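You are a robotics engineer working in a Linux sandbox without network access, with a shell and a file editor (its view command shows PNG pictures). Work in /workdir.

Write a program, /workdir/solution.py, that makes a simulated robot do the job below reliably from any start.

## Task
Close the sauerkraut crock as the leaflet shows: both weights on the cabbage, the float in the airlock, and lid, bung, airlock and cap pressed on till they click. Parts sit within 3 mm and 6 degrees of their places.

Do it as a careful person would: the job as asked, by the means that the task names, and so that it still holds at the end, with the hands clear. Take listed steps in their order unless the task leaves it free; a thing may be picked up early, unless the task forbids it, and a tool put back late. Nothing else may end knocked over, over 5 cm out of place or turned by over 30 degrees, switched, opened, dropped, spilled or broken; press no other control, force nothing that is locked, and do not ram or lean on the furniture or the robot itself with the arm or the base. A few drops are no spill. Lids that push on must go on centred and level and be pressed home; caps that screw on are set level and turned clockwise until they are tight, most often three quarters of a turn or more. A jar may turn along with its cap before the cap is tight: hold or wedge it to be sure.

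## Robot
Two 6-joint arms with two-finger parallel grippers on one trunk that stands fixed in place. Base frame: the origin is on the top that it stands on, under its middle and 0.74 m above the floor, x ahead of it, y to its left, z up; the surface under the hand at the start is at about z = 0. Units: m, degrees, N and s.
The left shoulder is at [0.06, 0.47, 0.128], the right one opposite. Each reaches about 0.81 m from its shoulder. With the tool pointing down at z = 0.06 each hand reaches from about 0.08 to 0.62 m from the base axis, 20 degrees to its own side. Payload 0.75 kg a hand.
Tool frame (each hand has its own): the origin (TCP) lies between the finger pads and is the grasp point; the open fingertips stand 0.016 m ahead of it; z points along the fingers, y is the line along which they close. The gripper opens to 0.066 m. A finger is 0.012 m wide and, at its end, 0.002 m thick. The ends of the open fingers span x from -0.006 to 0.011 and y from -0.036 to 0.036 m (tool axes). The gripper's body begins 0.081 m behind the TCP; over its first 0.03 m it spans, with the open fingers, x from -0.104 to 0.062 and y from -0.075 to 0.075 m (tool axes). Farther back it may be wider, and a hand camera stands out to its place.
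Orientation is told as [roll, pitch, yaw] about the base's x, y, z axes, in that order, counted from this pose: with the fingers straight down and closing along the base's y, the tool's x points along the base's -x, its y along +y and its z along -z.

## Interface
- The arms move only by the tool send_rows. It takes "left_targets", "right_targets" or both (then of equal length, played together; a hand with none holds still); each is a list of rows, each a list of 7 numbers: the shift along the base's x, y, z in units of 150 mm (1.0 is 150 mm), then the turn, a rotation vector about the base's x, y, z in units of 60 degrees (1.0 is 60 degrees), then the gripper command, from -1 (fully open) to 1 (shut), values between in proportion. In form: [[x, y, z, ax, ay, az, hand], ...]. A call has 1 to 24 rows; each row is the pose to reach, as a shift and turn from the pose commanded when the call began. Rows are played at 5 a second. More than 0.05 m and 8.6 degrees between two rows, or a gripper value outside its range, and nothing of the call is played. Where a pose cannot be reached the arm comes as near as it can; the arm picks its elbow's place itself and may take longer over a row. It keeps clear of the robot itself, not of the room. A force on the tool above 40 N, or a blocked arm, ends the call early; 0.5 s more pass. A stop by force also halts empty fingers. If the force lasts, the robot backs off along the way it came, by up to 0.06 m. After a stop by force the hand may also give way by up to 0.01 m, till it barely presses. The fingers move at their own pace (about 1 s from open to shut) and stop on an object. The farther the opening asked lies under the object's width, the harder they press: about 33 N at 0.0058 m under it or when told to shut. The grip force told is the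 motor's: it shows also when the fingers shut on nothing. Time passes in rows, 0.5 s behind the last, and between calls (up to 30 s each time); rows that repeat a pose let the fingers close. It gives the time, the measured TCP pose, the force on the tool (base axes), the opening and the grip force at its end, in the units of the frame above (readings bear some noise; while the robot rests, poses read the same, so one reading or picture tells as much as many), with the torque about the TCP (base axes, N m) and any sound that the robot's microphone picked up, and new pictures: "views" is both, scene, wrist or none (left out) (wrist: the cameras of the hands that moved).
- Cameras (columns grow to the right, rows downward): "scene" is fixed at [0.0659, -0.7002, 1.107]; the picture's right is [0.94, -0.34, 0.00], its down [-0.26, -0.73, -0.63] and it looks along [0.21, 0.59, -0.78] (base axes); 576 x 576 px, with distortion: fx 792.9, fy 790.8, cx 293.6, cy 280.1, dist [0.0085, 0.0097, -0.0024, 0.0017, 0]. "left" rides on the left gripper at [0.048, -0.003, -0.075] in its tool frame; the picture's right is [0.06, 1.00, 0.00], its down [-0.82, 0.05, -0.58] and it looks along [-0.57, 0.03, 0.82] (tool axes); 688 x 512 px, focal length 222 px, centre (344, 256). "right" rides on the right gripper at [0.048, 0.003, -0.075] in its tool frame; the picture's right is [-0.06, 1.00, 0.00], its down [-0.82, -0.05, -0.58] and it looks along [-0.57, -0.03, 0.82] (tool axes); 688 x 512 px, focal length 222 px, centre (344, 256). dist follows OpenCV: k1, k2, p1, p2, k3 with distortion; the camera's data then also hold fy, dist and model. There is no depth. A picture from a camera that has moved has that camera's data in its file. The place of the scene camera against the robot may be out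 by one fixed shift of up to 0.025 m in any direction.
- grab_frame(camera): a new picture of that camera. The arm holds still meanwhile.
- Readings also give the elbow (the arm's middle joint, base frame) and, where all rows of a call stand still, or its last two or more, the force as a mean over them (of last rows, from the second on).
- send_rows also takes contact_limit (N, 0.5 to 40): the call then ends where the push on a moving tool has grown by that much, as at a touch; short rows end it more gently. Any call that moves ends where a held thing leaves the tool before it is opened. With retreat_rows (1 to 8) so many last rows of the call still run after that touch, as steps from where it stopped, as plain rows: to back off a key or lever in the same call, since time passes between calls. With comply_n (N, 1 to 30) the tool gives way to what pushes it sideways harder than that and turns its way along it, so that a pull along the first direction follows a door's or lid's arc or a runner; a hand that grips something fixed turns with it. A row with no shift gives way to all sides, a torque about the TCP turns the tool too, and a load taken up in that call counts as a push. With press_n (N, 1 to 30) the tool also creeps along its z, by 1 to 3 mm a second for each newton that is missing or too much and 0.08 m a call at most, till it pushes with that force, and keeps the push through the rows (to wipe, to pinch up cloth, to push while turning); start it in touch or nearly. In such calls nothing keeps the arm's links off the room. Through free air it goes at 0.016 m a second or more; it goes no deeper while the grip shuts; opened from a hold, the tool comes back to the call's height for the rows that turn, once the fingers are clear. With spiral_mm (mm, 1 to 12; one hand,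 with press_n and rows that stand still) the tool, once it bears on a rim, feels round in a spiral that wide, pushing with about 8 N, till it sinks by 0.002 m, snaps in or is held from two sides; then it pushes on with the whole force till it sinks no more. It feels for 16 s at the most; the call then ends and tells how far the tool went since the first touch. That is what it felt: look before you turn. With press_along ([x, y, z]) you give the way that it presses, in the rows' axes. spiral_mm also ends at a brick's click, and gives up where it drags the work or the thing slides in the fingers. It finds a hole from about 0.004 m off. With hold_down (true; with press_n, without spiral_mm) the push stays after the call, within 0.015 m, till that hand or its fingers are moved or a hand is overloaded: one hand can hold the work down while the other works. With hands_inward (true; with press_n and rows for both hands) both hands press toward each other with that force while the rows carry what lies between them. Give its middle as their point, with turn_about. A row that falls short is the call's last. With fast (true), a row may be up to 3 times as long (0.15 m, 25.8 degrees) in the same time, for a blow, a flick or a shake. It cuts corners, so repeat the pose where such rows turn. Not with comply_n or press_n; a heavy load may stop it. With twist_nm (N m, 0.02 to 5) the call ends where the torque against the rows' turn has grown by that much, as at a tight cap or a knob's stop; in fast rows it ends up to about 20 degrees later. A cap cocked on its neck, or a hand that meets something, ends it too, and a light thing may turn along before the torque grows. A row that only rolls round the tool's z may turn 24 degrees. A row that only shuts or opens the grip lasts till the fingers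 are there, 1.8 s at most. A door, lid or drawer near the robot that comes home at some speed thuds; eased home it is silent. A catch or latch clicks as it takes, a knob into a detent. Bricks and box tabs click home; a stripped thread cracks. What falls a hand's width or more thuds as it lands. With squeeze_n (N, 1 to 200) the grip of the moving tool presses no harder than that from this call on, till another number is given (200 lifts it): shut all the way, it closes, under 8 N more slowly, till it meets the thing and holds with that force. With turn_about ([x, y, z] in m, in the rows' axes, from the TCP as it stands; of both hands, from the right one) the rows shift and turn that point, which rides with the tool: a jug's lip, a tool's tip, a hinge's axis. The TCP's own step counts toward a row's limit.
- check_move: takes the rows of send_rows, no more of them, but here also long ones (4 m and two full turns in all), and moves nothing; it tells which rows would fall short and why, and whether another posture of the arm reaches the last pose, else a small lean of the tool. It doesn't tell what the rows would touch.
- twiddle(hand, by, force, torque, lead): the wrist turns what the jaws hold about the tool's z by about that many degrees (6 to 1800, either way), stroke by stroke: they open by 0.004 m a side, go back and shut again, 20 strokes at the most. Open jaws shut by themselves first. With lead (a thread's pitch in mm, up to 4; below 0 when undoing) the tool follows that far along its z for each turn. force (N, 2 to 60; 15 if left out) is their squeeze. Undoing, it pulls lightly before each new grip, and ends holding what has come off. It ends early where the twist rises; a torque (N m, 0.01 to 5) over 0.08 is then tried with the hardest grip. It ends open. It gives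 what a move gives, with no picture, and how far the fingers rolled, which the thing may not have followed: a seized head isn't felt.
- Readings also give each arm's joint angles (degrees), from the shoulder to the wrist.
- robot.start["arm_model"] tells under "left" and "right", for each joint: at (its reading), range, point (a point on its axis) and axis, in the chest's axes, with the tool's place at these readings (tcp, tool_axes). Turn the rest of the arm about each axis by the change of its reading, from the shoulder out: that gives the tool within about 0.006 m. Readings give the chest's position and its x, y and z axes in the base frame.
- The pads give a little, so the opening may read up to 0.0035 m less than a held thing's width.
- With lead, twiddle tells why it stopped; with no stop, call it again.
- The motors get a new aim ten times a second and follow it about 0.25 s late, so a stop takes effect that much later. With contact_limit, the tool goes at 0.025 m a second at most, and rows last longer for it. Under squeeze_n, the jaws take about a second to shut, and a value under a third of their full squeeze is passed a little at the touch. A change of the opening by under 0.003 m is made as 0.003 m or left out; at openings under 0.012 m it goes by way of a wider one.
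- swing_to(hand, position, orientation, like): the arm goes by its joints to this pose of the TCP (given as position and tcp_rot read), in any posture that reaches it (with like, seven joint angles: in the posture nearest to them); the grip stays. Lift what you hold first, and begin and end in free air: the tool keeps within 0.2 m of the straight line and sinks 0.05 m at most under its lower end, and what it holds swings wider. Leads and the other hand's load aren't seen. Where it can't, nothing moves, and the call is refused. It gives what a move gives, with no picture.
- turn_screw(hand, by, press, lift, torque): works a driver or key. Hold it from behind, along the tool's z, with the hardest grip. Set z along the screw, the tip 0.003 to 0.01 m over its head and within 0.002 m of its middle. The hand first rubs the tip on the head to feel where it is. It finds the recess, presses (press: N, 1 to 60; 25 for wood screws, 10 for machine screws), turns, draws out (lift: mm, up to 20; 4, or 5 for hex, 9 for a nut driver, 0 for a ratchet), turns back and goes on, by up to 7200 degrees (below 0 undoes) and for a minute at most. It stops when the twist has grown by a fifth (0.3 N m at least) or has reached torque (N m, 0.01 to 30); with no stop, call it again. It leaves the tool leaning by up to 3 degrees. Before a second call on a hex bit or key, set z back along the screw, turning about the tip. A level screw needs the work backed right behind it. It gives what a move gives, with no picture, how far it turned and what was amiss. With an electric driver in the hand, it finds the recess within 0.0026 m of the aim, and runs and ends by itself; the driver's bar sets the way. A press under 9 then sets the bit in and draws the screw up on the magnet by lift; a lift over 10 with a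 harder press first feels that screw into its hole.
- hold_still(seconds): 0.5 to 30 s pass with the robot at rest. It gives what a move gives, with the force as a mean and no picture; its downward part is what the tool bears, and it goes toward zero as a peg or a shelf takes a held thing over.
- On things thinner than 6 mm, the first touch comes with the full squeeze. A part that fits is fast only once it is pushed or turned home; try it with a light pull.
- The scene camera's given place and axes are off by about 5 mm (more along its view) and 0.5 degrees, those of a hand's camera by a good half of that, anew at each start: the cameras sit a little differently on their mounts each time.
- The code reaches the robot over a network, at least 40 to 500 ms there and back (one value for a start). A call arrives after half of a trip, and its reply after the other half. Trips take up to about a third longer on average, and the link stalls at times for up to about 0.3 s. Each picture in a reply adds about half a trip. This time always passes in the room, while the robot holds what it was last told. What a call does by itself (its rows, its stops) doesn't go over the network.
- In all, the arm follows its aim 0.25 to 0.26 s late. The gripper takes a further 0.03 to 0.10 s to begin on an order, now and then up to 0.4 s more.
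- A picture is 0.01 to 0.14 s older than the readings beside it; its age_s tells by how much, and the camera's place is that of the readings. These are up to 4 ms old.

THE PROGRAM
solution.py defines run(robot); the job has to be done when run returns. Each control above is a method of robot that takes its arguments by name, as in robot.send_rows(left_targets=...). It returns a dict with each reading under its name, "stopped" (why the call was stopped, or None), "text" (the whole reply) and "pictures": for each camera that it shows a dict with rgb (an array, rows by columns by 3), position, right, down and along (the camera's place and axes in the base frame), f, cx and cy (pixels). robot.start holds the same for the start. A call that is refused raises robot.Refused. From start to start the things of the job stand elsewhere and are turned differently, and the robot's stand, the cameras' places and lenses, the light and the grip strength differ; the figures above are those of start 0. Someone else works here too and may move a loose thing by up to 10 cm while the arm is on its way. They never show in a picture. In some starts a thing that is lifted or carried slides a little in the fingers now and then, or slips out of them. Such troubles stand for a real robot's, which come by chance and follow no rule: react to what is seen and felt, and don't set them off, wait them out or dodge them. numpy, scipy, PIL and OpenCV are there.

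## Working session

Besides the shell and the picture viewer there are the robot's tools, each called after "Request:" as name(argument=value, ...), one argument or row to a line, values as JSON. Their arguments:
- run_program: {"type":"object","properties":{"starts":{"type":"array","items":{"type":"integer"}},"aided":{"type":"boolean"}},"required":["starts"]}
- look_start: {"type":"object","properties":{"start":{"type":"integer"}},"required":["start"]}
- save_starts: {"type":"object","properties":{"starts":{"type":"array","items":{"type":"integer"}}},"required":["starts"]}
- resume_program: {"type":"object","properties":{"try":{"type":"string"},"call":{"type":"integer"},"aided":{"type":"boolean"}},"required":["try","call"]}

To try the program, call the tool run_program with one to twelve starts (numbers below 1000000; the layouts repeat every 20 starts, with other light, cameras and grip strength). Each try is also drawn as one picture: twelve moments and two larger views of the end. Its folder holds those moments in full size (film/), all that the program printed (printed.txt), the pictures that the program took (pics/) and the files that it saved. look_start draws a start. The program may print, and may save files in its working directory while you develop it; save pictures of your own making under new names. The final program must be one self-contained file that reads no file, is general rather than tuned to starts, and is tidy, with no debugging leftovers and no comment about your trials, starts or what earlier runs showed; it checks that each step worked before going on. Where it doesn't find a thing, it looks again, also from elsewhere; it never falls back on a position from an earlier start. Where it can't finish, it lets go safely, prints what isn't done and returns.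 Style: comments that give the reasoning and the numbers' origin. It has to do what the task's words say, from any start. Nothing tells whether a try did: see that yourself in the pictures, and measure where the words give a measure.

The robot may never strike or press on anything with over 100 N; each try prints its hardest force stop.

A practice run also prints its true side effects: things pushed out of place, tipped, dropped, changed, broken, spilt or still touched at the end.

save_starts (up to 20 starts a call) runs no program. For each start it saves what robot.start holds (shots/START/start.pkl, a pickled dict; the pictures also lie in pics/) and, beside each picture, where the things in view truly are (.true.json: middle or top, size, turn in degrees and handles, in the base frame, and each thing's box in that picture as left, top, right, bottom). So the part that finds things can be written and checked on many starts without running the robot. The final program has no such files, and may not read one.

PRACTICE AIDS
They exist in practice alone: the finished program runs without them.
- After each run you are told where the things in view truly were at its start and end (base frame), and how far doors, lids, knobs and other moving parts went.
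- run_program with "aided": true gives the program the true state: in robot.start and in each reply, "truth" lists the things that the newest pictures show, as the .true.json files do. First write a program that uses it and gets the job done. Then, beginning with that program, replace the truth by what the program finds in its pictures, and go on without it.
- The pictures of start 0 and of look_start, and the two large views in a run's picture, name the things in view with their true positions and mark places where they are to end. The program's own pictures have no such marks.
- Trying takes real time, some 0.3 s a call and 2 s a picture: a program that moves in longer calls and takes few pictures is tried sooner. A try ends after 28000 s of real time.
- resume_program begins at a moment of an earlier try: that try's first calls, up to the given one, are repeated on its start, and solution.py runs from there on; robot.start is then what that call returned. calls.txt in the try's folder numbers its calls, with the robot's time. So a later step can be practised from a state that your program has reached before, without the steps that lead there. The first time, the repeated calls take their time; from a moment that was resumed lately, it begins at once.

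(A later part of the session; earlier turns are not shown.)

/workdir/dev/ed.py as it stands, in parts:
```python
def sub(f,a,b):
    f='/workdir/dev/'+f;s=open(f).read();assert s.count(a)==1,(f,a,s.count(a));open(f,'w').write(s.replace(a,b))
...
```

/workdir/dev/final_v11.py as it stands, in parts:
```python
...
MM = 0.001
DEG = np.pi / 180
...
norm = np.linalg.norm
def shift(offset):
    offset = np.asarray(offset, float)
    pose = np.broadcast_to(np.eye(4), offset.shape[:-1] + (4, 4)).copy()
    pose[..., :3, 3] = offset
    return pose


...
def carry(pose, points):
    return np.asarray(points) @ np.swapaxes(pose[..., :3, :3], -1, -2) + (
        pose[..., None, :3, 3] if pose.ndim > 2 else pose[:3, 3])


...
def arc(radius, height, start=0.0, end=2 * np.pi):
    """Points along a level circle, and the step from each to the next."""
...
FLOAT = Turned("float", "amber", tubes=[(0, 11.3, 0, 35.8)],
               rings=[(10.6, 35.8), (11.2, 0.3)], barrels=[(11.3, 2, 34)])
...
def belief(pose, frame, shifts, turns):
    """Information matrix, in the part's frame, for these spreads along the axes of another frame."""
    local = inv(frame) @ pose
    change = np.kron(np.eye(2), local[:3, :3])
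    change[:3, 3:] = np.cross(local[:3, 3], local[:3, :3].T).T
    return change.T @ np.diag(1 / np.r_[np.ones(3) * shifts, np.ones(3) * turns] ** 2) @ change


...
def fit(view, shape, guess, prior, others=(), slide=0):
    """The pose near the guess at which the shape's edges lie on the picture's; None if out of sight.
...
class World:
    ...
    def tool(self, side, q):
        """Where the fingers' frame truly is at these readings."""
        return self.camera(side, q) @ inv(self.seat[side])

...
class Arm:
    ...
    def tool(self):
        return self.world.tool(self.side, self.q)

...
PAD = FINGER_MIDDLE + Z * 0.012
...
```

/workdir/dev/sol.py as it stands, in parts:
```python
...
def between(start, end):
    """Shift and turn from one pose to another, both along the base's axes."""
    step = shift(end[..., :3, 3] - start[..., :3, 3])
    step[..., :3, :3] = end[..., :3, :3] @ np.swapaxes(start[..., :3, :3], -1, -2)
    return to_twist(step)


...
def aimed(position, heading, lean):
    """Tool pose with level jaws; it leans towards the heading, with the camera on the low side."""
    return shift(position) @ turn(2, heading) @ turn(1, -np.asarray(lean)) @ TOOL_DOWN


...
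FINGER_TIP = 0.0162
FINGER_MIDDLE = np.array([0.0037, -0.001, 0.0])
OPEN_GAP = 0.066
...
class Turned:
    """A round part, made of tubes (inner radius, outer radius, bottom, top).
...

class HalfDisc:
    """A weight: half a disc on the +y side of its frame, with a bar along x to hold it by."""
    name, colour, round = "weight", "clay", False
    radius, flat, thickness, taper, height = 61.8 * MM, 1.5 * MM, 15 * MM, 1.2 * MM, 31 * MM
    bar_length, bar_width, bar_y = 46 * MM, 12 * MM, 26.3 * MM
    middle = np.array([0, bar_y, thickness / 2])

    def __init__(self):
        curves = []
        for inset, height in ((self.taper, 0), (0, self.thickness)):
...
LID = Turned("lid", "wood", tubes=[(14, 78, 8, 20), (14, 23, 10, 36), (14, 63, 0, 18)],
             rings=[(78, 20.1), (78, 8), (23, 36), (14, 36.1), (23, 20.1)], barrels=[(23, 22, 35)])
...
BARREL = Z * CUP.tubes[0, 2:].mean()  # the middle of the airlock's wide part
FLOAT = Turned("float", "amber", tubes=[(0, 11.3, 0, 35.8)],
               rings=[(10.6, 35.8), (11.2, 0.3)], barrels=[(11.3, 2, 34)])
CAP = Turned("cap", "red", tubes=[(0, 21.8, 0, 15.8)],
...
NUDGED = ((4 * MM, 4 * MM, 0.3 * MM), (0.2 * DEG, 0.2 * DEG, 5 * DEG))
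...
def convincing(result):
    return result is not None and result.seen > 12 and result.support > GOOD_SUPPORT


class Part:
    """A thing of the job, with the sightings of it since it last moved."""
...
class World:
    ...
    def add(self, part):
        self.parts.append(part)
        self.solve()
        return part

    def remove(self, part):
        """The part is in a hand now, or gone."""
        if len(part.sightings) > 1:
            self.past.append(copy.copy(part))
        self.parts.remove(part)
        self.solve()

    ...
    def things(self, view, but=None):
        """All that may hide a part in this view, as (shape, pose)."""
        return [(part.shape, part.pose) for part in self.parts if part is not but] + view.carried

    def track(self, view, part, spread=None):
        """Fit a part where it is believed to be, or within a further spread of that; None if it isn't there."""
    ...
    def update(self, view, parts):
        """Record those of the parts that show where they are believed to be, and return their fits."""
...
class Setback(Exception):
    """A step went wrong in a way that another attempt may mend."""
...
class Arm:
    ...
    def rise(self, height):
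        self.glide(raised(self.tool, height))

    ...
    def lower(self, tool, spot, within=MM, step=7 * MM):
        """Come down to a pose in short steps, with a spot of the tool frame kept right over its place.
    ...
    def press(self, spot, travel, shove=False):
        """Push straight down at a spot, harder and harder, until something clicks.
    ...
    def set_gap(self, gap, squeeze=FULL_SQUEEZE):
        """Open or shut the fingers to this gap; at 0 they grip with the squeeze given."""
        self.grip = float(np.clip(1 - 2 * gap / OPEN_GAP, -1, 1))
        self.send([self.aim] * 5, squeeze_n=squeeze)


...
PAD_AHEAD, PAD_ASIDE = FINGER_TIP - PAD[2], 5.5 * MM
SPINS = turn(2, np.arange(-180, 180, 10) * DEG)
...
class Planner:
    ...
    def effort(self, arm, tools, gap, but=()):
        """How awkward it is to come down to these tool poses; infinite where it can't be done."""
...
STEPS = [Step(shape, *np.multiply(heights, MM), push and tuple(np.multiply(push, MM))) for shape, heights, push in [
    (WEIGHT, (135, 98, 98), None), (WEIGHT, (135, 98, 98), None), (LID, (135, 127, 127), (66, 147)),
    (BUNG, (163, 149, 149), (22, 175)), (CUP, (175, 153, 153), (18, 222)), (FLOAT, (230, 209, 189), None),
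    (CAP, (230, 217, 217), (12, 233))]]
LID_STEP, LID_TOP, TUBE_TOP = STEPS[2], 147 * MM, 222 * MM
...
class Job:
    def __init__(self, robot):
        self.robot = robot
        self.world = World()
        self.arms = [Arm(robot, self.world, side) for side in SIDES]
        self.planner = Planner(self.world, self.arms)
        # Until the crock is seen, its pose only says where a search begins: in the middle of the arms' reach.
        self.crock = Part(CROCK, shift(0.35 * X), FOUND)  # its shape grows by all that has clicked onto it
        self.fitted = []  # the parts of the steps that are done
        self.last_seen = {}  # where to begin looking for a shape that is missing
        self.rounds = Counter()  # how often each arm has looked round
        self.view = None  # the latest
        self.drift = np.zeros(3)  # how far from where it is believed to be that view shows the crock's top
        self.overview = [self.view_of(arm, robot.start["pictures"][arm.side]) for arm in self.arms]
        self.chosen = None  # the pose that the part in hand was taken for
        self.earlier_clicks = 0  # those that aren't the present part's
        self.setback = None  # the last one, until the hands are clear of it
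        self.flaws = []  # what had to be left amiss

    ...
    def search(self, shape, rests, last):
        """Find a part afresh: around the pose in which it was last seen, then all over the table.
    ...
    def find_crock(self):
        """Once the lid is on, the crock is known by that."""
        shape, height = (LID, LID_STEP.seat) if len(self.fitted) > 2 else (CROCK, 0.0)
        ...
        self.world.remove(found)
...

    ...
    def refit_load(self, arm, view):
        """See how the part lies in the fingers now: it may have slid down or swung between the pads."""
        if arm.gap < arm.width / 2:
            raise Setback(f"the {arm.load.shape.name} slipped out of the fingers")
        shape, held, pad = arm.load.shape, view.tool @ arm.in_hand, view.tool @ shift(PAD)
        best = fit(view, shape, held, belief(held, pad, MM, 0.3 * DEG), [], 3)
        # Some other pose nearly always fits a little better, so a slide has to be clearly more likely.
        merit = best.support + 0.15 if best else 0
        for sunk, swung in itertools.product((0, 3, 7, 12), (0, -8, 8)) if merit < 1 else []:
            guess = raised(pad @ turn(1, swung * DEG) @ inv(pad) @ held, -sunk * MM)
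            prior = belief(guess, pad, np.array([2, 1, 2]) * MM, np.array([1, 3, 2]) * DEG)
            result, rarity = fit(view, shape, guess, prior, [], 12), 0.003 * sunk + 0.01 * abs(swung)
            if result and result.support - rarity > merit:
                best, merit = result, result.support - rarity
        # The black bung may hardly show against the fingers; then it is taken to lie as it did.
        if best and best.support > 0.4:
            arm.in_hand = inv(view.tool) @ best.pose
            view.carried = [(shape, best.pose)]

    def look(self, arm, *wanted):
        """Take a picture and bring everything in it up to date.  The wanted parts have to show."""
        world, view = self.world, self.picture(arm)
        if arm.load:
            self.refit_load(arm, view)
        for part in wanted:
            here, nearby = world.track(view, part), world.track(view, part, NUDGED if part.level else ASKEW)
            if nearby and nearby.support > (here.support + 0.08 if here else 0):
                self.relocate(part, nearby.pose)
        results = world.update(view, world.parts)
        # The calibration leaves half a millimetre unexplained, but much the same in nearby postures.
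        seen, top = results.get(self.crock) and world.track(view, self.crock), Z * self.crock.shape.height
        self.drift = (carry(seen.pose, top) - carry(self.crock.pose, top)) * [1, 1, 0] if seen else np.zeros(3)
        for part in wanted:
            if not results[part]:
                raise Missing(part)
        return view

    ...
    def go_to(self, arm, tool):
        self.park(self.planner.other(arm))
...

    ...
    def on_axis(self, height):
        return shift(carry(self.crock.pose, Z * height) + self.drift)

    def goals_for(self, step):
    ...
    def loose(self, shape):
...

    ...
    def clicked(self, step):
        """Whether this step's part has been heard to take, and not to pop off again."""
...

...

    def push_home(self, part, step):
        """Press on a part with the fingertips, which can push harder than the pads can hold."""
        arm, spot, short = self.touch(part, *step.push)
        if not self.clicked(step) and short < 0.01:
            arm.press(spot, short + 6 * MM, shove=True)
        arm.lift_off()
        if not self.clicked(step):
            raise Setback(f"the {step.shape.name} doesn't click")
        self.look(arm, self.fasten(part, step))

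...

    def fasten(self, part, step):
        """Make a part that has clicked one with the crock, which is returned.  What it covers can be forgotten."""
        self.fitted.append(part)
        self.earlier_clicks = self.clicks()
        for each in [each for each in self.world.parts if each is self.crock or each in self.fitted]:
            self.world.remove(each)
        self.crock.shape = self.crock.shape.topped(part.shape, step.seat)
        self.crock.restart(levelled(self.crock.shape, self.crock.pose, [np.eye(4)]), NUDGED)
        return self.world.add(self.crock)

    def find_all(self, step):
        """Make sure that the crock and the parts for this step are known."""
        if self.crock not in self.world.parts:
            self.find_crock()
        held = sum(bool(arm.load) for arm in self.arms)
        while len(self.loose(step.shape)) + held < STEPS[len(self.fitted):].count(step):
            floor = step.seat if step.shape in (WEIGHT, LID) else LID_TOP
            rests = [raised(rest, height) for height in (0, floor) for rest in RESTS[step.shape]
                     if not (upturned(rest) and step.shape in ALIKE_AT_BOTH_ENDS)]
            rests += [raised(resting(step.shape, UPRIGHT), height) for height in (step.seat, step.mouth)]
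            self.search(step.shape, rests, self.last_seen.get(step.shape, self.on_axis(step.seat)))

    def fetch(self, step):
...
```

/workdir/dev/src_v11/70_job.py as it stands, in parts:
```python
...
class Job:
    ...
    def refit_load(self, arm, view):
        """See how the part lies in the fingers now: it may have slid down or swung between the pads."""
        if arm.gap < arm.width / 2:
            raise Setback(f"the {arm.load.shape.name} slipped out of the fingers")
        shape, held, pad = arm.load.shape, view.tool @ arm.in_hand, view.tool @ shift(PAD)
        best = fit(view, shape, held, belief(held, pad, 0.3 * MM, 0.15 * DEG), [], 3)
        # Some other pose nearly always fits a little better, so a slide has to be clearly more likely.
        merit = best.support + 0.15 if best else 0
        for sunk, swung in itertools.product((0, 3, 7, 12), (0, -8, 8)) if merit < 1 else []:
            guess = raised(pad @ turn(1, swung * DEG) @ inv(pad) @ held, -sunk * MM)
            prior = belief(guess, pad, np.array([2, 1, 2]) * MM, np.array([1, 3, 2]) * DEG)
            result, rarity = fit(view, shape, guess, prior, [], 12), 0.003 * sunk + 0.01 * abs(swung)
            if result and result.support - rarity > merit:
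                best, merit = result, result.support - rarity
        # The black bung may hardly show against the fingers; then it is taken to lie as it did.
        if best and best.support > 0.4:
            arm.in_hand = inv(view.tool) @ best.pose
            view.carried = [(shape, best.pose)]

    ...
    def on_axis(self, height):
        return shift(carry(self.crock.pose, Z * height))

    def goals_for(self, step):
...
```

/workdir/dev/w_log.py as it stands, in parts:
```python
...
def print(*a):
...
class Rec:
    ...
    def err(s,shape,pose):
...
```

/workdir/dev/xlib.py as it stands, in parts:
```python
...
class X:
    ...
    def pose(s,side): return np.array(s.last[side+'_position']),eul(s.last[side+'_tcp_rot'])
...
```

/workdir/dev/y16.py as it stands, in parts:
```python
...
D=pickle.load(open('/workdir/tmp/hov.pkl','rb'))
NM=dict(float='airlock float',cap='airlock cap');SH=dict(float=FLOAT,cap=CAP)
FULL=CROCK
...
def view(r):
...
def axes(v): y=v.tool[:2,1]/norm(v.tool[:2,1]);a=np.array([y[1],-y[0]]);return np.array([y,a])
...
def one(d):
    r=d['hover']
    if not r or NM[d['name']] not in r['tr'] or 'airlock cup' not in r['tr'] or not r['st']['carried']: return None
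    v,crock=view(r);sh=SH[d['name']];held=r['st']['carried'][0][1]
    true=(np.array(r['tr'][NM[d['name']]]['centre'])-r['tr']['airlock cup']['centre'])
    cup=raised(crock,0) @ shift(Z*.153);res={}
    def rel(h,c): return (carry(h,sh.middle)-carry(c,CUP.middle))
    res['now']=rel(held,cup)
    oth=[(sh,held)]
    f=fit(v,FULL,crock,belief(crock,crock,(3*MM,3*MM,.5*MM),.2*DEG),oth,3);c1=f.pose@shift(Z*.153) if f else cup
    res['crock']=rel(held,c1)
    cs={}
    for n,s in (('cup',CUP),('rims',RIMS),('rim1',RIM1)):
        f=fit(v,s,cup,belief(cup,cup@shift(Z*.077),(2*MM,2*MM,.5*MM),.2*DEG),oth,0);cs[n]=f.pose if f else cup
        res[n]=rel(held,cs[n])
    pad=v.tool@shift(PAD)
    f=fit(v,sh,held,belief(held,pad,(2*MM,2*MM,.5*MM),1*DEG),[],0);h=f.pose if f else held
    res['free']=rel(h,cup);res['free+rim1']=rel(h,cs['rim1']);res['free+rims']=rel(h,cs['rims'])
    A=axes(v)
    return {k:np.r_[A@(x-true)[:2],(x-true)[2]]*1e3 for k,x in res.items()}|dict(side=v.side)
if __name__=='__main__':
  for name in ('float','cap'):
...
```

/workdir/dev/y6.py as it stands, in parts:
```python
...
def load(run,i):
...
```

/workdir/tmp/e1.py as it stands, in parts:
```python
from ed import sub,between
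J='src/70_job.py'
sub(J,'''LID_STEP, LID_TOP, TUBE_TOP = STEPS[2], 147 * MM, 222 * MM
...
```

```bash
cd /workdir; cp dev/final_v11.py solution.py; cd dev; cat > y22.py <<'E'
from y16 import *
class Outline(Turned):
    """far half of the top ring only"""
    def __init__(s,*a,near=None,**k): super().__init__(*a,**k);s.near=near and arc(near[0]*MM,near[1]*MM)
    def edges(s,eye):
        P,S=super().edges(eye);n=len(s.rings[0][0])
        r=norm(P[:n,:2],axis=1);facing=(P[:n,:2]@eye[:2])/r>r   # wall below faces the eye
        soft=facing&(eye[2]>s.height)
        keep=np.r_[~soft,np.ones(len(P)-n,bool)];P,S=P[keep],S[keep]
        if s.near and eye[2]>s.height:
            p,st=s.near;r=norm(p[:,:2],axis=1);m=(p[:,:2]@eye[:2])/r>r;P,S=np.vstack([P,p[m]]),np.vstack([S,st[m]])
        return P,S
def mk(C,ring,**k): return C('float','amber',tubes=[(0,11.3,0,35.8)],rings=[ring,(11.2,.3)],barrels=[(11.3,2,34)],**k)
V={'now':FLOAT,'r11.0':mk(Turned,(11.0,35.5)),'r11.2':mk(Turned,(11.2,35.3)),'out11.0':mk(Outline,(11.0,35.5)),'out11.2':mk(Outline,(11.2,35.3)),'out11.2/35.6':mk(Outline,(11.2,35.6)),'out11.3':mk(Outline,(11.3,35.0)),'two':mk(Outline,(11.2,35.3),near=(10.4,35.8))}
def go(d):
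    out={}
    for kind in ('after','hover'):
        r=d[kind]
        if not r or 'airlock float' not in r['tr'] or 'airlock cup' not in r['tr']: continue
        v,crock=view(r);true=np.array(r['tr']['airlock float']['centre'])-r['tr']['airlock cup']['centre'];A=axes(v)
        if kind=='hover' and not r['st']['carried']: continue
        p0=r['st']['carried'][0][1] if kind=='hover' else None
        f=fit(v,FULL,crock,belief(crock,crock@shift(FULL.middle),.8*MM,.25*DEG),[(FLOAT,p0 if kind=='hover' else crock@shift(Z*.189))],3);c1=f.pose if f else crock
        for k,sh in V.items():
            if kind=='after':
                g=shift(carry(c1,Z*.189));f=fit(v,sh,g,belief(g,g@shift(sh.middle),(4*MM,4*MM,.8*MM),.3*DEG),[(FULL,c1)],6)
            else: f=fit(v,sh,p0,belief(p0,v.tool@shift(PAD),MM,.3*DEG),[],3)
            if f: out[kind,k]=np.r_[A@(carry(f.pose,sh.middle)-carry(c1,Z*.1915)-true)[:2]*1e3,(carry(f.pose,sh.middle)-carry(c1,Z*.1915)-true)[2]*1e3,f.support,f.seen]
            else: out[kind,k]=np.r_[np.nan,np.nan,np.nan,0,0]
    return out
if __name__=='__main__':
    with Pool(2) as P: R=P.map(go,[d for d in D if d['name']=='float'])
    for kind in('after','hover'):
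        for k in V:
            e=np.array([x[kind,k] for x in R if (kind,k) in x])
            print(f'{kind} {k:13s} n',len(e),'mean',np.nanmean(e[:,:3],0),'sd',np.nanstd(e[:,:3],0),'sup',np.percentile(e[:,3],[0,2,10,50]),'seen',np.percentile(e[:,4],[0,50]))
E
OMP_NUM_THREADS=1 python y22.py
```

```text
after now           n 138 mean [-0.   -0.85  1.62] sd [0.5  1.32 1.18] sup [0.62 0.67 0.72 0.83] seen [29.   41.56]
after r11.0         n 138 mean [ 0.02 -0.64  1.02] sd [0.46 1.17 1.29] sup [0.64 0.72 0.77 0.86] seen [24. 41.]
after r11.2         n 138 mean [ 0.04 -0.39  0.64] sd [0.45 0.97 1.09] sup [0.61 0.71 0.76 0.85] seen [27.  42.5]
after out11.0       n 138 mean [ 0.04 -0.16  0.53] sd [0.44 0.56 0.49] sup [0.81 0.85 0.87 0.92] seen [21.  27.3]
after out11.2       n 138 mean [ 0.06 -0.17  0.39] sd [0.44 0.55 0.47] sup [0.61 0.82 0.86 0.92] seen [22.   28.13]
after out11.2/35.6  n 138 mean [ 0.05 -0.29  0.27] sd [0.44 0.56 0.47] sup [0.56 0.82 0.87 0.92] seen [21. 28.]
after out11.3       n 138 mean [ 0.07 -0.03  0.31] sd [0.44 0.48 0.46] sup [0.67 0.83 0.87 0.92] seen [14.   28.41]
after two           n 138 mean [ 0.01 -0.72  0.93] sd [0.46 1.1  0.99] sup [0.61 0.63 0.71 0.85] seen [31. 42.]
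hover now           n 139 mean [ 0.17 -0.01  0.39] sd [0.53 0.61 0.65] sup [0.85 0.89 0.91 0.96] seen [33.38 73.63]
hover r11.0         n 139 mean [0.18 0.12 0.05] sd [0.55 0.68 0.79] sup [0.73 0.78 0.85 0.92] seen [33.36 73.74]
hover r11.2         n 139 mean [ 0.19 -0.07  0.2 ] sd [0.56 0.69 0.97] sup [0.68 0.69 0.76 0.86] seen [34.34 74.62]
hover out11.0       n 139 mean [ 0.17 -0.07  0.19] sd [0.54 0.61 0.73] sup [0.76 0.84 0.89 0.95] seen [33.36 59.  ]
hover out11.2       n 139 mean [ 0.18 -0.12  0.22] sd [0.55 0.63 0.84] sup [0.67 0.75 0.85 0.92] seen [34.34 59.9 ]
hover out11.2/35.6  n 139 mean [ 0.19  0.14 -0.18] sd [0.55 0.59 0.82] sup [0.67 0.74 0.85 0.92] seen [34.34 59.89]
hover out11.3       n 139 mean [ 0.18 -0.11  0.24] sd [0.54 0.7  0.92] sup [0.62 0.7  0.83 0.91] seen [34.36 49.  ]
hover two           n 139 mean [ 0.19 -0.13  0.24] sd [0.55 0.64 0.82] sup [0.68 0.75 0.85 0.93] seen [34.34 74.61]
```

```bash
cd /workdir/dev; rm -rf src; cp -r src_v11 src; cat > /workdir/tmp/e2.py <<'E'
from ed import sub,between
J='src/70_job.py'
sub(J,'''        self.view = None  # the latest
''','''        self.view = None  # the latest
        self.drift = np.zeros(3)  # how far from where it is believed to be that view shows the crock's top
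''')
sub(J,'''belief(held, pad, 0.3 * MM, 0.15 * DEG), [], 3)''','''belief(held, pad, MM, 0.3 * DEG), [], 3)''')
sub(J,'''        results = world.update(view, world.parts)
        for part in wanted:
''','''        results = world.update(view, world.parts)
        # The calibration leaves half a millimetre unexplained, but much the same in nearby postures.
        seen, top = results.get(self.crock) and world.track(view, self.crock), Z * self.crock.shape.height
        self.drift = (carry(seen.pose, top) - carry(self.crock.pose, top)) * [1, 1, 0] if seen else np.zeros(3)
        for part in wanted:
''')
sub(J,'''        return shift(carry(self.crock.pose, Z * height))
''','''        return shift(carry(self.crock.pose, Z * height) + self.drift)
''')
between(J,'    def push_home(self','    def fasten(self','''    def approach(self, gap, height, but):
        """Bring a hand 4 cm over where its fingertips, this far apart, would be around the crock's axis.

        Returns the arm, the tool's pose against the axis, and the spot of the tool that is lowest."""
        leans = np.arange(-40, 41, 10) * DEG
        # A leaning finger bears with a corner of its end.
        spots = FINGER_MIDDLE + FINGER_TIP * Z + np.outer(np.sign(leans) * PAD_ASIDE, X)
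        grips = SPINS[:, None] @ aimed(np.zeros(3), 0, leans) @ shift(-spots)
        costs = np.array([self.planner.effort(arm, self.on_axis(height) @ grips, gap, but) for arm in self.arms])
        if not np.isfinite(costs.min()):
            raise Setback("neither hand can come down over the crock")
        side, spin, lean = np.unravel_index(costs.argmin(), costs.shape)
        self.arms[side].set_gap(OPEN_GAP)
        self.go_to(self.arms[side], self.on_axis(height + 0.04) @ grips[spin, lean])
        return self.arms[side], grips[spin, lean], spots[lean]

    def push_home(self, part, step):
        """Press on a part with the fingertips, which can push harder than the pads can hold."""
        gap, height = step.push
        arm, grip, spot = self.approach(gap, height, [self.crock, part])
        # From above, the lid hides the crock.
        self.look(arm, *([part] if step.shape is LID else [self.crock, part]))
        arm.set_gap(gap)
        short = arm.lower(self.on_axis(height) @ grip, spot)
        if not self.clicked(step) and short < 0.01:
            arm.press(spot, short + 6 * MM, shove=True)
        arm.rise(0.045)
        arm.set_gap(OPEN_GAP)
        if not self.clicked(step):
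            raise Setback(f"the {step.shape.name} doesn't click")
        self.look(arm, self.fasten(part, step))

''')
sub(J,'''    def find_all(self, step):
        """Make sure that the crock and the parts for this step are known."""
        if self.crock not in self.world.parts:
            self.find_crock()
        held = sum(bool(arm.load) for arm in self.arms)
        while len(self.loose(step.shape)) + held < STEPS[len(self.fitted):].count(step):
''','''    def find_inside(self, step):
        """Whether the float is in the airlock, whose wall hides it from all but a close view."""
        arm = self.approach(OPEN_GAP, step.mouth + 0.01, [self.crock])[0]
        view = self.look(arm, self.crock)
        part = self.world.add(Part(step.shape, self.on_axis(step.seat), NUDGED))
        if not self.world.update(view, [part])[part]:
            self.world.remove(part)
        return part in self.world.parts

    def find_all(self, step):
        """Make sure that the crock and the parts for this step are known."""
        if self.crock not in self.world.parts:
            self.find_crock()
        held = sum(bool(arm.load) for arm in self.arms)
        while len(self.loose(step.shape)) + held < STEPS[len(self.fitted):].count(step):
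            last = self.last_seen.get(step.shape, self.on_axis(step.seat))
            if step.shape is FLOAT and last[2, 3] > LID_TOP and self.find_inside(step):
                break
''')
sub(J,'''            self.search(step.shape, rests, self.last_seen.get(step.shape, self.on_axis(step.seat)))
''','''            self.search(step.shape, rests, last)
''')
S='src/20_shapes.py'
sub(S,'''class HalfDisc:
''','''class Domed(Turned):
    """A round part whose top edge is so rounded that it shows only as part of the outline."""

    def edges(self, eye):
        points, steps = super().edges(eye)
        wall_shows = ((eye - points) * points)[:, :2].sum(1) > 0
        sharp = ~wall_shows | (points[:, 2] < self.height - MM) | (eye[2] < self.height)
        return points[sharp], steps[sharp]


class HalfDisc:
''')
sub(S,'''FLOAT = Turned("float", "amber", tubes=[(0, 11.3, 0, 35.8)],
               rings=[(10.6, 35.8), (11.2, 0.3)], barrels=[(11.3, 2, 34)])''','''FLOAT = Domed("float", "amber", tubes=[(0, 11.3, 0, 35.8)], rings=[(11, 35.5), (11.2, 0.3)], barrels=[(11.3, 2, 34)])''')
E
PYTHONPATH=. python /workdir/tmp/e2.py; ./build.sh; awk 'length>120' sol.py; cat > y23.py <<'E'
from y16 import *
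def go(d):
    r=d['after']
    if not r: return None
    v,crock=view(r);out=[]
    f=fit(v,FULL,crock,belief(crock,crock@shift(FULL.middle),.8*MM,.25*DEG),[],3);c1=f.pose if f else crock
    g=shift(carry(c1,Z*.189))
    for sp in(4,5.7):
      for slide in(3,min(25,2.5*sp*MM*222/norm(carry(g,FLOAT.middle)-v.pose[:3,3]))):
        f=fit(v,FLOAT,g,belief(g,g@shift(FLOAT.middle),(sp*MM,sp*MM,.85*MM),.35*DEG),[(FULL,c1)],slide)
        out+=[f.support*(f.seen>12) if f else 0,norm((f.pose-g)[:3,3])*1e3 if f else 0]
    return out
if __name__=='__main__':
  for name in('airlock','float'):
    with Pool(2) as P: R=np.array([x for x in P.map(go,[d for d in D if d['name']==name]) if x])
    print(name,len(R));print(np.percentile(R,[0,2,10,50,90,98,100],axis=0))
E
OMP_NUM_THREADS=1 python y23.py
```

```text
airlock 138
[[ 0.    0.    0.    0.    0.    0.    0.    0.  ]
 [ 0.    0.    0.    0.    0.    0.    0.    0.  ]
 [ 0.07  0.73  0.    0.    0.09  0.85  0.    0.  ]
 [ 0.25  2.53  0.61  8.44  0.25  2.67  0.58  8.98]
 [ 0.41  4.98  0.73 15.18  0.41  5.1   0.76 16.73]
 [ 0.5   6.93  0.8  16.25  0.48  8.08  0.86 18.66]
 [ 0.57  9.62  0.95 17.24  0.57 11.36  0.95 20.47]]
float 138
[[0.8  0.2  0.37 0.2  0.81 0.2  0.3  0.2 ]
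 [0.85 0.28 0.81 0.28 0.85 0.34 0.83 0.34]
 [0.87 0.54 0.87 0.53 0.87 0.54 0.86 0.55]
 [0.92 1.17 0.92 1.17 0.92 1.19 0.92 1.19]
 [0.98 1.9  0.96 1.93 0.97 1.91 0.96 1.94]
 [1.   2.51 1.   2.73 1.   2.53 1.   2.76]
 [1.   3.75 1.   5.15 1.   3.79 1.   5.69]]
```

```bash
cd /workdir/dev; cat > /workdir/tmp/e3.py <<'E'
from ed import sub,between
J='src/70_job.py'
between(J,'    def find_inside(self','    def find_all(self','''    def find_inside(self, step):
        """Look for the float in the airlock, whose wall hides it from all but a close view.  Returns it, if there."""
        arm = self.approach(OPEN_GAP, step.mouth + 0.01, [self.crock])[0]
        view, seat = self.look(arm, self.crock), self.on_axis(step.seat)
        result = fit(view, FLOAT, seat, belief(seat, seat, *NUDGED), self.world.things(view), 4)
        # The empty airlock's own edges can match over half of the float's outline.
        if convincing(result) and result.support > 0.7:
            return self.world.add(Part(FLOAT, result.pose, NUDGED))
        return None

''')
E
PYTHONPATH=. python /workdir/tmp/e3.py; cat w_drop.py; cat > w_lost.py <<'E'

# ---- practice only: lose the float over the airlock (drop it from 1..4 cm, or pretend it was not seen)
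_rngl=np.random.default_rng(int(time.time()*1e3)%2**31);LOST=[0]
_look4=Job.look
def look4(self,arm,*wanted):
    v=_look4(self,arm,*wanted)
    if not LOST[0] and arm.load and arm.load.shape is FLOAT and self.crock in wanted:
        z=(arm.tool@arm.in_hand)[2,3]
        if z<.245 or _rngl.random()<.5:
            LOST[0]=1;print('DROP float from',round(z*1e3));arm.set_gap(arm.width+5*MM);arm.set_gap(0,12)
            raise Setback('the float slipped out of the fingers')
    return v
Job.look=look4
_inside=Job.find_inside
def inside(self,step):
    print('== inside');r=_inside(self,step);print('inside',bool(r),r and self.robot.err(FLOAT,r.pose));return r
Job.find_inside=inside
E
./build.sh w_log.py w_lost.py; awk 'length>120' sol.py; python -c "import sol"
```

```text
# ---- practice only: let the load go at a random moment of the carry
_rng=np.random.default_rng(int(time.time()*1e3)%2**31);DROP={'row':None,'n':{}}
P_DROP={WEIGHT:.3,LID:.35,BUNG:.7,CUP:.6,FLOAT:.7,CAP:.7}
_take2=Job.take
def take2(self,plan):
    DROP['row']=None;_take2(self,plan);sh=plan.part.shape
    if DROP['n'].get(sh,0)<1 and _rng.random()<P_DROP[sh]: DROP['row']=int(_rng.integers(1,38))
Job.take=take2
_send2=Arm.send
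def send2(self,aims,**o):
    if not self.load or DROP['row'] is None or sys._getframe(1).f_code.co_name!='follow': return _send2(self,aims,**o)
    k=DROP['row']
    if k+3>len(aims): DROP['row']=max(0,k-len(aims));return _send2(self,aims,**o)
    DROP['row']=None;sh=self.load.shape;DROP['n'][sh]=DROP['n'].get(sh,0)+1
    j=max(0,k-20);r=_send2(self,aims[:j],**o) if j else None
    if r: return r
    batch=np.array(aims[j:k+3]);rows=between(forward(self.side,self.aim),forward(self.side,batch))/ROW_UNITS
    g=np.ones(len(rows));g[-3:]=max(-1,1-2*(self.width+.012)/OPEN_GAP)
    g[-5:-3]=g[-1] if len(g)>4 else 1
    rep=self.robot.send_rows(**{self.side+'_targets':np.c_[rows,g].tolist()},views='none');self.read(rep);self.aim=self.q if rep['stopped'] else batch[-1]
    self.grip=float(g[-1]);_send2(self,[self.aim]*5);self.grip=1.;_send2(self,[self.aim]*6)
    print('DROP',sh.name,'at',np.round(carry(self.tool@self.in_hand,sh.middle)*1e3),'tilt',round(lean_of(self.tool@self.in_hand)/DEG))
    return 'the held thing left the tool'
Arm.send=send2
```

Request:
run_program(
  starts=[637,622,623,624,625,626,627,628],
  aided=true,
)

```text
start 637: the program ran to its end; ended at 724 s after 349 calls; force stops 0; side effects: none; picture: runs/061_start637/film.png
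truly, at the start (base frame, m): sauerkraut crock middle [0.478, -0.013, 0.068], turned -19.0 degrees; crock weight middle [0.178, 0.296, 0.016], turned -121.0 degrees; crock weight middle [0.225, 0.461, 0.016], turned 108.0 degrees; airlock float middle [0.277, 0.185, 0.018], turned 140.0 degrees; crock lid middle [0.206, -0.224, 0.018], turned -100.0 degrees; rubber bung middle [0.325, 0.363, 0.013], turned 177.0 degrees; airlock cup middle [0.245, -0.034, 0.019], turned 130.0 degrees; airlock cap middle [0.456, -0.19, 0.008], turned -120.0 degrees; leaflet middle [0.528, 0.406, 0.133], turned -85.0 degrees; mason jar middle [0.6, -0.29, 0.063], turned -99.0 degrees
truly, at the end (base frame, m): sauerkraut crock middle [0.478, -0.013, 0.068], turned -19.0 degrees; crock lid middle [0.478, -0.013, 0.145], turned 92.0 degrees; rubber bung middle [0.478, -0.013, 0.162], turned 6.0 degrees; airlock cup middle [0.478, -0.013, 0.192], turned -129.0 degrees; airlock cap middle [0.478, -0.013, 0.226], turned 179.0 degrees; leaflet middle [0.528, 0.406, 0.133], turned -85.0 degrees; canning jar middle [0.6, -0.52, 0.083], turned -77.0 degrees; mason jar middle [0.612, -0.4, 0.063], turned -88.0 degrees; mason jar middle [0.6, -0.29, 0.063], turned -99.0 degrees
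DROP float from 236
Setback: the float slipped out of the fingers
inside True err[2.9 2.5 0.6] tilt 0.1/0
The crock is closed.
END MB 204 cpu 43 t 723.3 calls 350

start 622: the program ran to its end; ended at 657 s after 320 calls; force stops 0; side effects: none; picture: runs/061_start622/film.png
truly, at the start (base frame, m): sauerkraut crock middle [0.193, 0.019, 0.068], turned 139.0 degrees; crock weight middle [0.434, 0.137, 0.016], turned 179.0 degrees; crock weight middle [0.394, -0.021, 0.016], turned 180.0 degrees; airlock float middle [0.315, 0.347, 0.018], turned -90.0 degrees; crock lid middle [0.31, -0.225, 0.018], turned -150.0 degrees; rubber bung middle [0.388, 0.278, 0.013], turned -162.0 degrees; airlock cup middle [0.569, -0.031, 0.019], turned 68.0 degrees; airlock cap middle [0.527, -0.308, 0.008], turned 157.0 degrees; leaflet middle [0.633, 0.245, 0.133], turned -88.0 degrees
truly, at the end (base frame, m): sauerkraut crock middle [0.193, 0.019, 0.068], turned 139.0 degrees; airlock float middle [0.193, 0.018, 0.207], turned -140.0 degrees; crock lid middle [0.193, 0.019, 0.145], turned -118.0 degrees; rubber bung middle [0.193, 0.019, 0.162], turned 149.0 degrees; airlock cup middle [0.193, 0.019, 0.192], turned -110.0 degrees; airlock cap middle [0.193, 0.019, 0.226], turned -144.0 degrees; leaflet middle [0.633, 0.245, 0.133], turned -88.0 degrees; canning jar middle [0.7, -0.52, 0.083], turned -77.0 degrees
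DROP float from 237
Setback: the float slipped out of the fingers
inside True err[-5.3  1.6  0. ] tilt 0.0/0
The crock is closed.
END MB 199 cpu 44 t 656.8 calls 321

start 623: the program ran to its end; ended at 640 s after 347 calls; force stops 0; side effects: none; picture: runs/061_start623/film.png
truly, at the start (base frame, m): sauerkraut crock middle [0.178, 0.088, 0.068], turned 77.0 degrees; crock weight middle [0.26, 0.29, 0.016], turned -89.0 degrees; crock weight middle [0.357, 0.145, 0.016], turned 175.0 degrees; airlock float middle [0.403, 0.334, 0.018], turned 122.0 degrees; crock lid middle [0.243, -0.232, 0.018], turned 137.0 degrees; rubber bung middle [0.34, 0.221, 0.013], turned 10.0 degrees; airlock cup middle [0.608, 0.036, 0.019], turned 151.0 degrees; airlock cap middle [0.508, -0.253, 0.008], turned -171.0 degrees; mason jar middle [0.65, -0.24, 0.063], turned -99.0 degrees; leaflet middle [0.633, 0.354, 0.133], turned -85.0 degrees
truly, at the end (base frame, m): sauerkraut crock middle [0.178, 0.088, 0.068], turned 77.0 degrees; airlock float middle [0.178, 0.086, 0.207], turned 84.0 degrees; crock lid middle [0.178, 0.088, 0.145], turned 148.0 degrees; rubber bung middle [0.178, 0.088, 0.162], turned -18.0 degrees; airlock cup middle [0.178, 0.088, 0.192], turned 179.0 degrees; airlock cap middle [0.178, 0.088, 0.226], turned -121.0 degrees; leaflet middle [0.633, 0.354, 0.133], turned -85.0 degrees; canning jar middle [0.65, -0.47, 0.083], turned -77.0 degrees; mason jar middle [0.662, -0.35, 0.063], turned -88.0 degrees
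aside airlock
DROP float from 238
Setback: the float slipped out of the fingers
inside True err[ 1.   1.2 -0.2] tilt 0.0/0
The crock is closed.
END MB 198 cpu 56 t 639.9 calls 348

start 624: the program ran to its end; ended at 590 s after 324 calls; force stops 0; side effects: none; picture: runs/061_start624/film.png
truly, at the start (base frame, m): sauerkraut crock middle [0.33, 0.027, 0.068], turned 93.0 degrees; crock weight middle [0.255, 0.352, 0.016], turned -55.0 degrees; crock weight middle [0.343, 0.228, 0.016], turned -10.0 degrees; airlock float middle [0.476, 0.177, 0.018], turned 129.0 degrees; crock lid middle [0.236, -0.205, 0.018], turned -124.0 degrees; rubber bung middle [0.174, -0.002, 0.013], turned 107.0 degrees; airlock cup middle [0.434, -0.35, 0.019], turned -71.0 degrees; airlock cap middle [0.481, 0.024, 0.008], turned 81.0 degrees; mason jar middle [0.65, -0.34, 0.063], turned -99.0 degrees; leaflet middle [0.635, 0.276, 0.133], turned -91.0 degrees; mason jar middle [0.662, -0.45, 0.063], turned -88.0 degrees
truly, at the end (base frame, m): sauerkraut crock middle [0.33, 0.027, 0.068], turned 93.0 degrees; airlock float middle [0.331, 0.027, 0.207], turned 113.0 degrees; crock lid middle [0.33, 0.027, 0.145], turned -124.0 degrees; rubber bung middle [0.33, 0.027, 0.162], turned 97.0 degrees; airlock cup middle [0.33, 0.027, 0.192], turned -109.0 degrees; airlock cap middle [0.33, 0.027, 0.226], turned 50.0 degrees; canning jar middle [0.65, -0.57, 0.083], turned -77.0 degrees; mason jar middle [0.662, -0.45, 0.063], turned -88.0 degrees; leaflet middle [0.635, 0.276, 0.133], turned -91.0 degrees; mason jar middle [0.65, -0.34, 0.063], turned -99.0 degrees
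DROP float from 237
Setback: the float slipped out of the fingers
inside True err[-0.7 -2.9  0.1] tilt 0.0/0
The crock is closed.
END MB 198 cpu 45 t 589.9 calls 325

start 625: the program ran to its end; ended at 707 s after 348 calls; force stops 0; side effects: none; picture: runs/061_start625/film.png
truly, at the start (base frame, m): sauerkraut crock middle [0.214, -0.028, 0.068], turned 102.0 degrees; crock weight middle [0.163, 0.198, 0.016], turned -136.0 degrees; crock weight middle [0.303, 0.23, 0.016], turned 121.0 degrees; airlock float middle [0.412, 0.247, 0.018], turned 37.0 degrees; crock lid middle [0.1, -0.273, 0.018], turned -104.0 degrees; rubber bung middle [0.266, 0.367, 0.013], turned -29.0 degrees; airlock cup middle [0.353, 0.095, 0.019], turned 88.0 degrees; airlock cap middle [0.365, -0.251, 0.008], turned 169.0 degrees; leaflet middle [0.585, 0.292, 0.133], turned -84.0 degrees; mason jar middle [0.6, -0.29, 0.063], turned -99.0 degrees
truly, at the end (base frame, m): sauerkraut crock middle [0.214, -0.028, 0.068], turned 102.0 degrees; airlock float middle [0.217, -0.028, 0.207], turned 10.0 degrees; crock lid middle [0.214, -0.028, 0.145], turned -4.0 degrees; rubber bung middle [0.214, -0.028, 0.162], turned -79.0 degrees; airlock cup middle [0.214, -0.028, 0.192], turned 104.0 degrees; airlock cap middle [0.214, -0.028, 0.226], turned -21.0 degrees; canning jar middle [0.6, -0.52, 0.083], turned -77.0 degrees; leaflet middle [0.585, 0.292, 0.133], turned -84.0 degrees; mason jar middle [0.612, -0.4, 0.063], turned -88.0 degrees; mason jar middle [0.6, -0.29, 0.063], turned -99.0 degrees
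Setback: the weight isn't where it was
DROP float from 269
Setback: the float slipped out of the fingers
inside True err[-0.5 -2.4 -0. ] tilt 0.0/0
The crock is closed.
END MB 210 cpu 49 t 707.2 calls 349

start 626: the program ran to its end; ended at 698 s after 371 calls; force stops 0; side effects: none; picture: runs/061_start626/film.png
truly, at the start (base frame, m): sauerkraut crock middle [0.197, -0.115, 0.068], turned 8.0 degrees; crock weight middle [0.262, 0.123, 0.016], turned -159.0 degrees; crock weight middle [0.396, 0.298, 0.016], turned 32.0 degrees; airlock float middle [0.216, 0.296, 0.018], turned -71.0 degrees; crock lid middle [0.504, -0.1, 0.018], turned -88.0 degrees; rubber bung middle [0.41, 0.147, 0.013], turned 26.0 degrees; airlock cup middle [0.351, -0.008, 0.019], turned 129.0 degrees; airlock cap middle [0.262, -0.404, 0.008], turned 9.0 degrees; leaflet middle [0.591, 0.225, 0.133], turned -93.0 degrees; mason jar middle [0.6, -0.39, 0.063], turned -99.0 degrees
truly, at the end (base frame, m): sauerkraut crock middle [0.197, -0.115, 0.068], turned 8.0 degrees; airlock float middle [0.196, -0.115, 0.207], turned 128.0 degrees; crock lid middle [0.197, -0.115, 0.145], turned -58.0 degrees; rubber bung middle [0.197, -0.115, 0.162], turned -2.0 degrees; airlock cup middle [0.197, -0.115, 0.192], turned -114.0 degrees; airlock cap middle [0.197, -0.115, 0.226], turned 58.0 degrees; mason jar middle [0.6, -0.39, 0.063], turned -99.0 degrees; mason jar middle [0.612, -0.5, 0.063], turned -88.0 degrees; canning jar middle [0.6, -0.62, 0.083], turned -77.0 degrees; leaflet middle [0.591, 0.225, 0.133], turned -93.0 degrees
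DROP float from 272
Setback: the float slipped out of the fingers
inside True err[ 0.2  3.1 -0. ] tilt 0.1/0
The crock is closed.
END MB 202 cpu 45 t 698.3 calls 372

start 627: the program ran to its end; ended at 540 s after 315 calls; force stops 0; side effects: none; picture: runs/061_start627/film.png
truly, at the start (base frame, m): sauerkraut crock middle [0.25, -0.009, 0.068], turned 88.0 degrees; crock weight middle [0.091, 0.176, 0.016], turned 110.0 degrees; crock weight middle [0.247, 0.158, 0.016], turned -89.0 degrees; airlock float middle [0.313, 0.348, 0.018], turned 78.0 degrees; crock lid middle [0.127, -0.258, 0.018], turned 152.0 degrees; rubber bung middle [0.404, 0.103, 0.013], turned -37.0 degrees; airlock cup middle [0.49, -0.147, 0.019], turned 9.0 degrees; airlock cap middle [0.3, -0.357, 0.008], turned 121.0 degrees; leaflet middle [0.565, 0.197, 0.133], turned -86.0 degrees; mason jar middle [0.6, -0.39, 0.063], turned -99.0 degrees; mason jar middle [0.612, -0.5, 0.063], turned -88.0 degrees
truly, at the end (base frame, m): sauerkraut crock middle [0.25, -0.009, 0.068], turned 88.0 degrees; airlock float middle [0.25, -0.011, 0.207], turned 37.0 degrees; crock lid middle [0.25, -0.009, 0.145], turned 153.0 degrees; rubber bung middle [0.25, -0.009, 0.162], turned -56.0 degrees; airlock cup middle [0.25, -0.009, 0.192], turned -119.0 degrees; airlock cap middle [0.25, -0.009, 0.226], turned 171.0 degrees; mason jar middle [0.6, -0.39, 0.063], turned -99.0 degrees; mason jar middle [0.612, -0.5, 0.063], turned -88.0 degrees; canning jar middle [0.6, -0.62, 0.083], turned -77.0 degrees; leaflet middle [0.565, 0.197, 0.133], turned -86.0 degrees
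DROP float from 238
Setback: the float slipped out of the fingers
inside True err[1.1 1.7 0.2] tilt 0.0/0
The crock is closed.
END MB 198 cpu 44 t 539.6 calls 316

start 628: the program ran to its end; ended at 795 s after 373 calls; force stops 0; side effects: none; picture: runs/061_start628/film.png
truly, at the start (base frame, m): sauerkraut crock middle [0.384, 0.288, 0.068], turned 9.0 degrees; crock weight middle [0.404, 0.476, 0.016], turned -137.0 degrees; crock weight middle [0.422, 0.037, 0.016], turned 179.0 degrees; airlock float middle [0.186, 0.329, 0.018], turned 172.0 degrees; crock lid middle [0.271, -0.227, 0.018], turned 114.0 degrees; rubber bung middle [0.31, 0.11, 0.013], turned 156.0 degrees; airlock cup middle [0.649, -0.094, 0.019], turned -128.0 degrees; airlock cap middle [0.482, -0.25, 0.008], turned -82.0 degrees; leaflet middle [0.661, 0.323, 0.133], turned -92.0 degrees
truly, at the end (base frame, m): sauerkraut crock middle [0.384, 0.288, 0.068], turned 9.0 degrees; crock lid middle [0.384, 0.288, 0.145], turned 54.0 degrees; rubber bung middle [0.384, 0.288, 0.162], turned 176.0 degrees; airlock cup middle [0.384, 0.288, 0.192], turned 145.0 degrees; airlock cap middle [0.384, 0.288, 0.226], turned 85.0 degrees; leaflet middle [0.661, 0.323, 0.133], turned -92.0 degrees; canning jar middle [0.7, -0.52, 0.083], turned -77.0 degrees
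aside airlock
DROP float from 270
Setback: the float slipped out of the fingers
inside True err[-1.3  1.9  0.1] tilt 0.1/0
aside cap
The crock is closed.
END MB 210 cpu 58 t 794.9 calls 374
```

```bash
cd /workdir/runs; grep -H "sits float" 061*/detail.txt | cut -c1-100; grep -H "^   float" 061*/detail.txt 053*/detail.txt | cut -c1-110; cd ../dev; python wend.py 061 2>&1 | tail -12
```

```text
061_start622/detail.txt:   sits float True [-0.3 -1.8  0. ]mm [-0. -0.  0.]deg
061_start623/detail.txt:   sits float True [-0.3 -1.5 -0. ]mm [-0.  0. -0.]deg
061_start624/detail.txt:   sits float True [ 0.4 -0.3  0.1]mm [0. 0. 0.]deg
061_start625/detail.txt:   sits float True [ 2.2  0.7 -0.1]mm [ 0. -0.  0.]deg
061_start626/detail.txt:   sits float True [-0.6  0.4  0.1]mm [-0.  -0.1  0. ]deg
061_start627/detail.txt:   sits float True [-0.2 -1.8  0.1]mm [ 0.  0. -0.]deg
061_start628/detail.txt:   sits float True [-0.8 -2.4  0.1]mm [0.1 0.  0. ]deg
061_start637/detail.txt:   sits float True [1.1 0.2 0.2]mm [-0.1 -0.1  0. ]deg
061_start622/detail.txt:   float [311. 348.  17.] 9 err[-3.8  1.1 -0.8] tilt 0.3/0
061_start623/detail.txt:   float [402. 336.  18.] 9 err[-0.8  2.2 -0.2] tilt 0.0/0
061_start624/detail.txt:   float [478. 173.  18.] 10 err[ 1.8 -3.6 -0.2] tilt 0.2/0
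061_start625/detail.txt:   float [412. 244.  18.] 10 err[ 0.3 -2.8  0. ] tilt 0.2/0
061_start626/detail.txt:   float [213. 298.  17.] 6 err[-3.1  2.2 -0.6] tilt 0.3/0
061_start627/detail.txt:   float [317. 350.  18.] 8 err[ 3.9  1.7 -0.1] tilt 0.3/0
061_start628/detail.txt:   float [183. 330.  18.] 6 err[-2.9  0.6 -0.5] tilt 0.2/0
061_start637/detail.txt:   float [280. 187.  18.] 11 err[ 3.2  2.  -0.4] tilt 0.3/0
053_start482/detail.txt:   float [312. 348.  17.] 10 err[-3.3  0.7 -0.7] tilt 0.3/0
053_start485/detail.txt:   float [413. 244.  18.] 11 err[ 1.4 -3.3 -0. ] tilt 0.4/0
053_start488/detail.txt:   float [182. 330.  18.] 7 err[-4.   1.4 -0.2] tilt 0.2/0
053_start491/detail.txt:   float [545.  95.  18.] 7 err[-0.7 -0.5 -0.1] tilt 0.2/0
053_start494/detail.txt:   float [ 88. 231.  18.] 5 err[-5.1  1.8 -0.4] tilt 0.1/0
053_start496/detail.txt:   float [222. 120.  18.] 9 err[ 3.2 -0.4 -0.2] tilt 0.2/0
053_start498/detail.txt:   float [504. 379.  18.] 3 err[-6.7 -0.4 -0.1] tilt 0.1/0
053_start499/detail.txt:   float [477.  45.  18.] 4 err[ 1.9  1.4 -0. ] tilt 0.1/0
053_start600/detail.txt:   float [203. 469.  18.] 5 err[-2.2 -0.2 -0.3] tilt 0.2/0
053_start603/detail.txt:   float [402. 337.  18.] 8 err[-0.8  2.5 -0.2] tilt 0.2/0
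053_start609/detail.txt:   float [240. 302.  18.] 8 err[-3.2 -0.3 -0.2] tilt 0.3/0
053_start615/detail.txt:   float [495. 126.  18.] 7 err[-0.9 -1.7 -0. ] tilt 0.2/0
061_start624 | d [32.  2.] r 32.1 turn -90.0 z 0.114 | d [-31.   0.] r 31.0 turn 90.0 z 0.114
       ['True [-0.1 1.1 -0.2]mm [ -0. 0.1 -90.4]deg', 'True [ 0. -0.5 -0.2]mm [-0. -0.1 89.2]deg']
061_start625 | d [32.  6.] r 32.6 turn -79.0 z 0.114 | d [-31.  -6.] r 31.6 turn 101.0 z 0.114
       ['True [-0.3 0.1 -0.3]mm [ -0. -0.1 100.7]deg', 'True [-0. 0.4 -0.2]mm [ 0. 0.1 -79. ]deg']
061_start626 | d [-32.  -6.] r 32.6 turn 100.0 z 0.114 | d [32.  5.] r 32.4 turn -81.0 z 0.114
       ['True [-0.5 0.2 -0.2]mm [ -0.2 0. 100.3]deg', 'True [ 0.5 0.6 -0. ]mm [ -0.1 0. -79.9]deg']
061_start627 | d [-30. -11.] r 32.0 turn 111.0 z 0.114 | d [30. 12.] r 32.3 turn -68.0 z 0.114
       ['True [-0.3 0.1 -0.3]mm [ -0.1 -0. 111.4]deg', 'True [ 0.7 0.8 -0.3]mm [ 0. 0.1 -68.4]deg']
061_start628 | d [-12. -30.] r 32.3 turn 160.0 z 0.114 | d [10. 29.] r 30.7 turn -20.0 z 0.114
       ['True [-1.3 0.3 -0. ]mm [ -0.1 -0. 160.1]deg', 'True [-0.1 -0.4 -0.4]mm [ -0. 0. -19.9]deg']
061_start637 | d [-24. -19.] r 30.6 turn 130.0 z 0.114 | d [25. 21.] r 32.6 turn -50.0 z 0.114
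       ['True [-0.4 0.9 -0.2]mm [ -0.1 0. 130.7]deg', 'True [-0.5 1.4 -0.2]mm [ -0.1 0. -50.1]deg']
```

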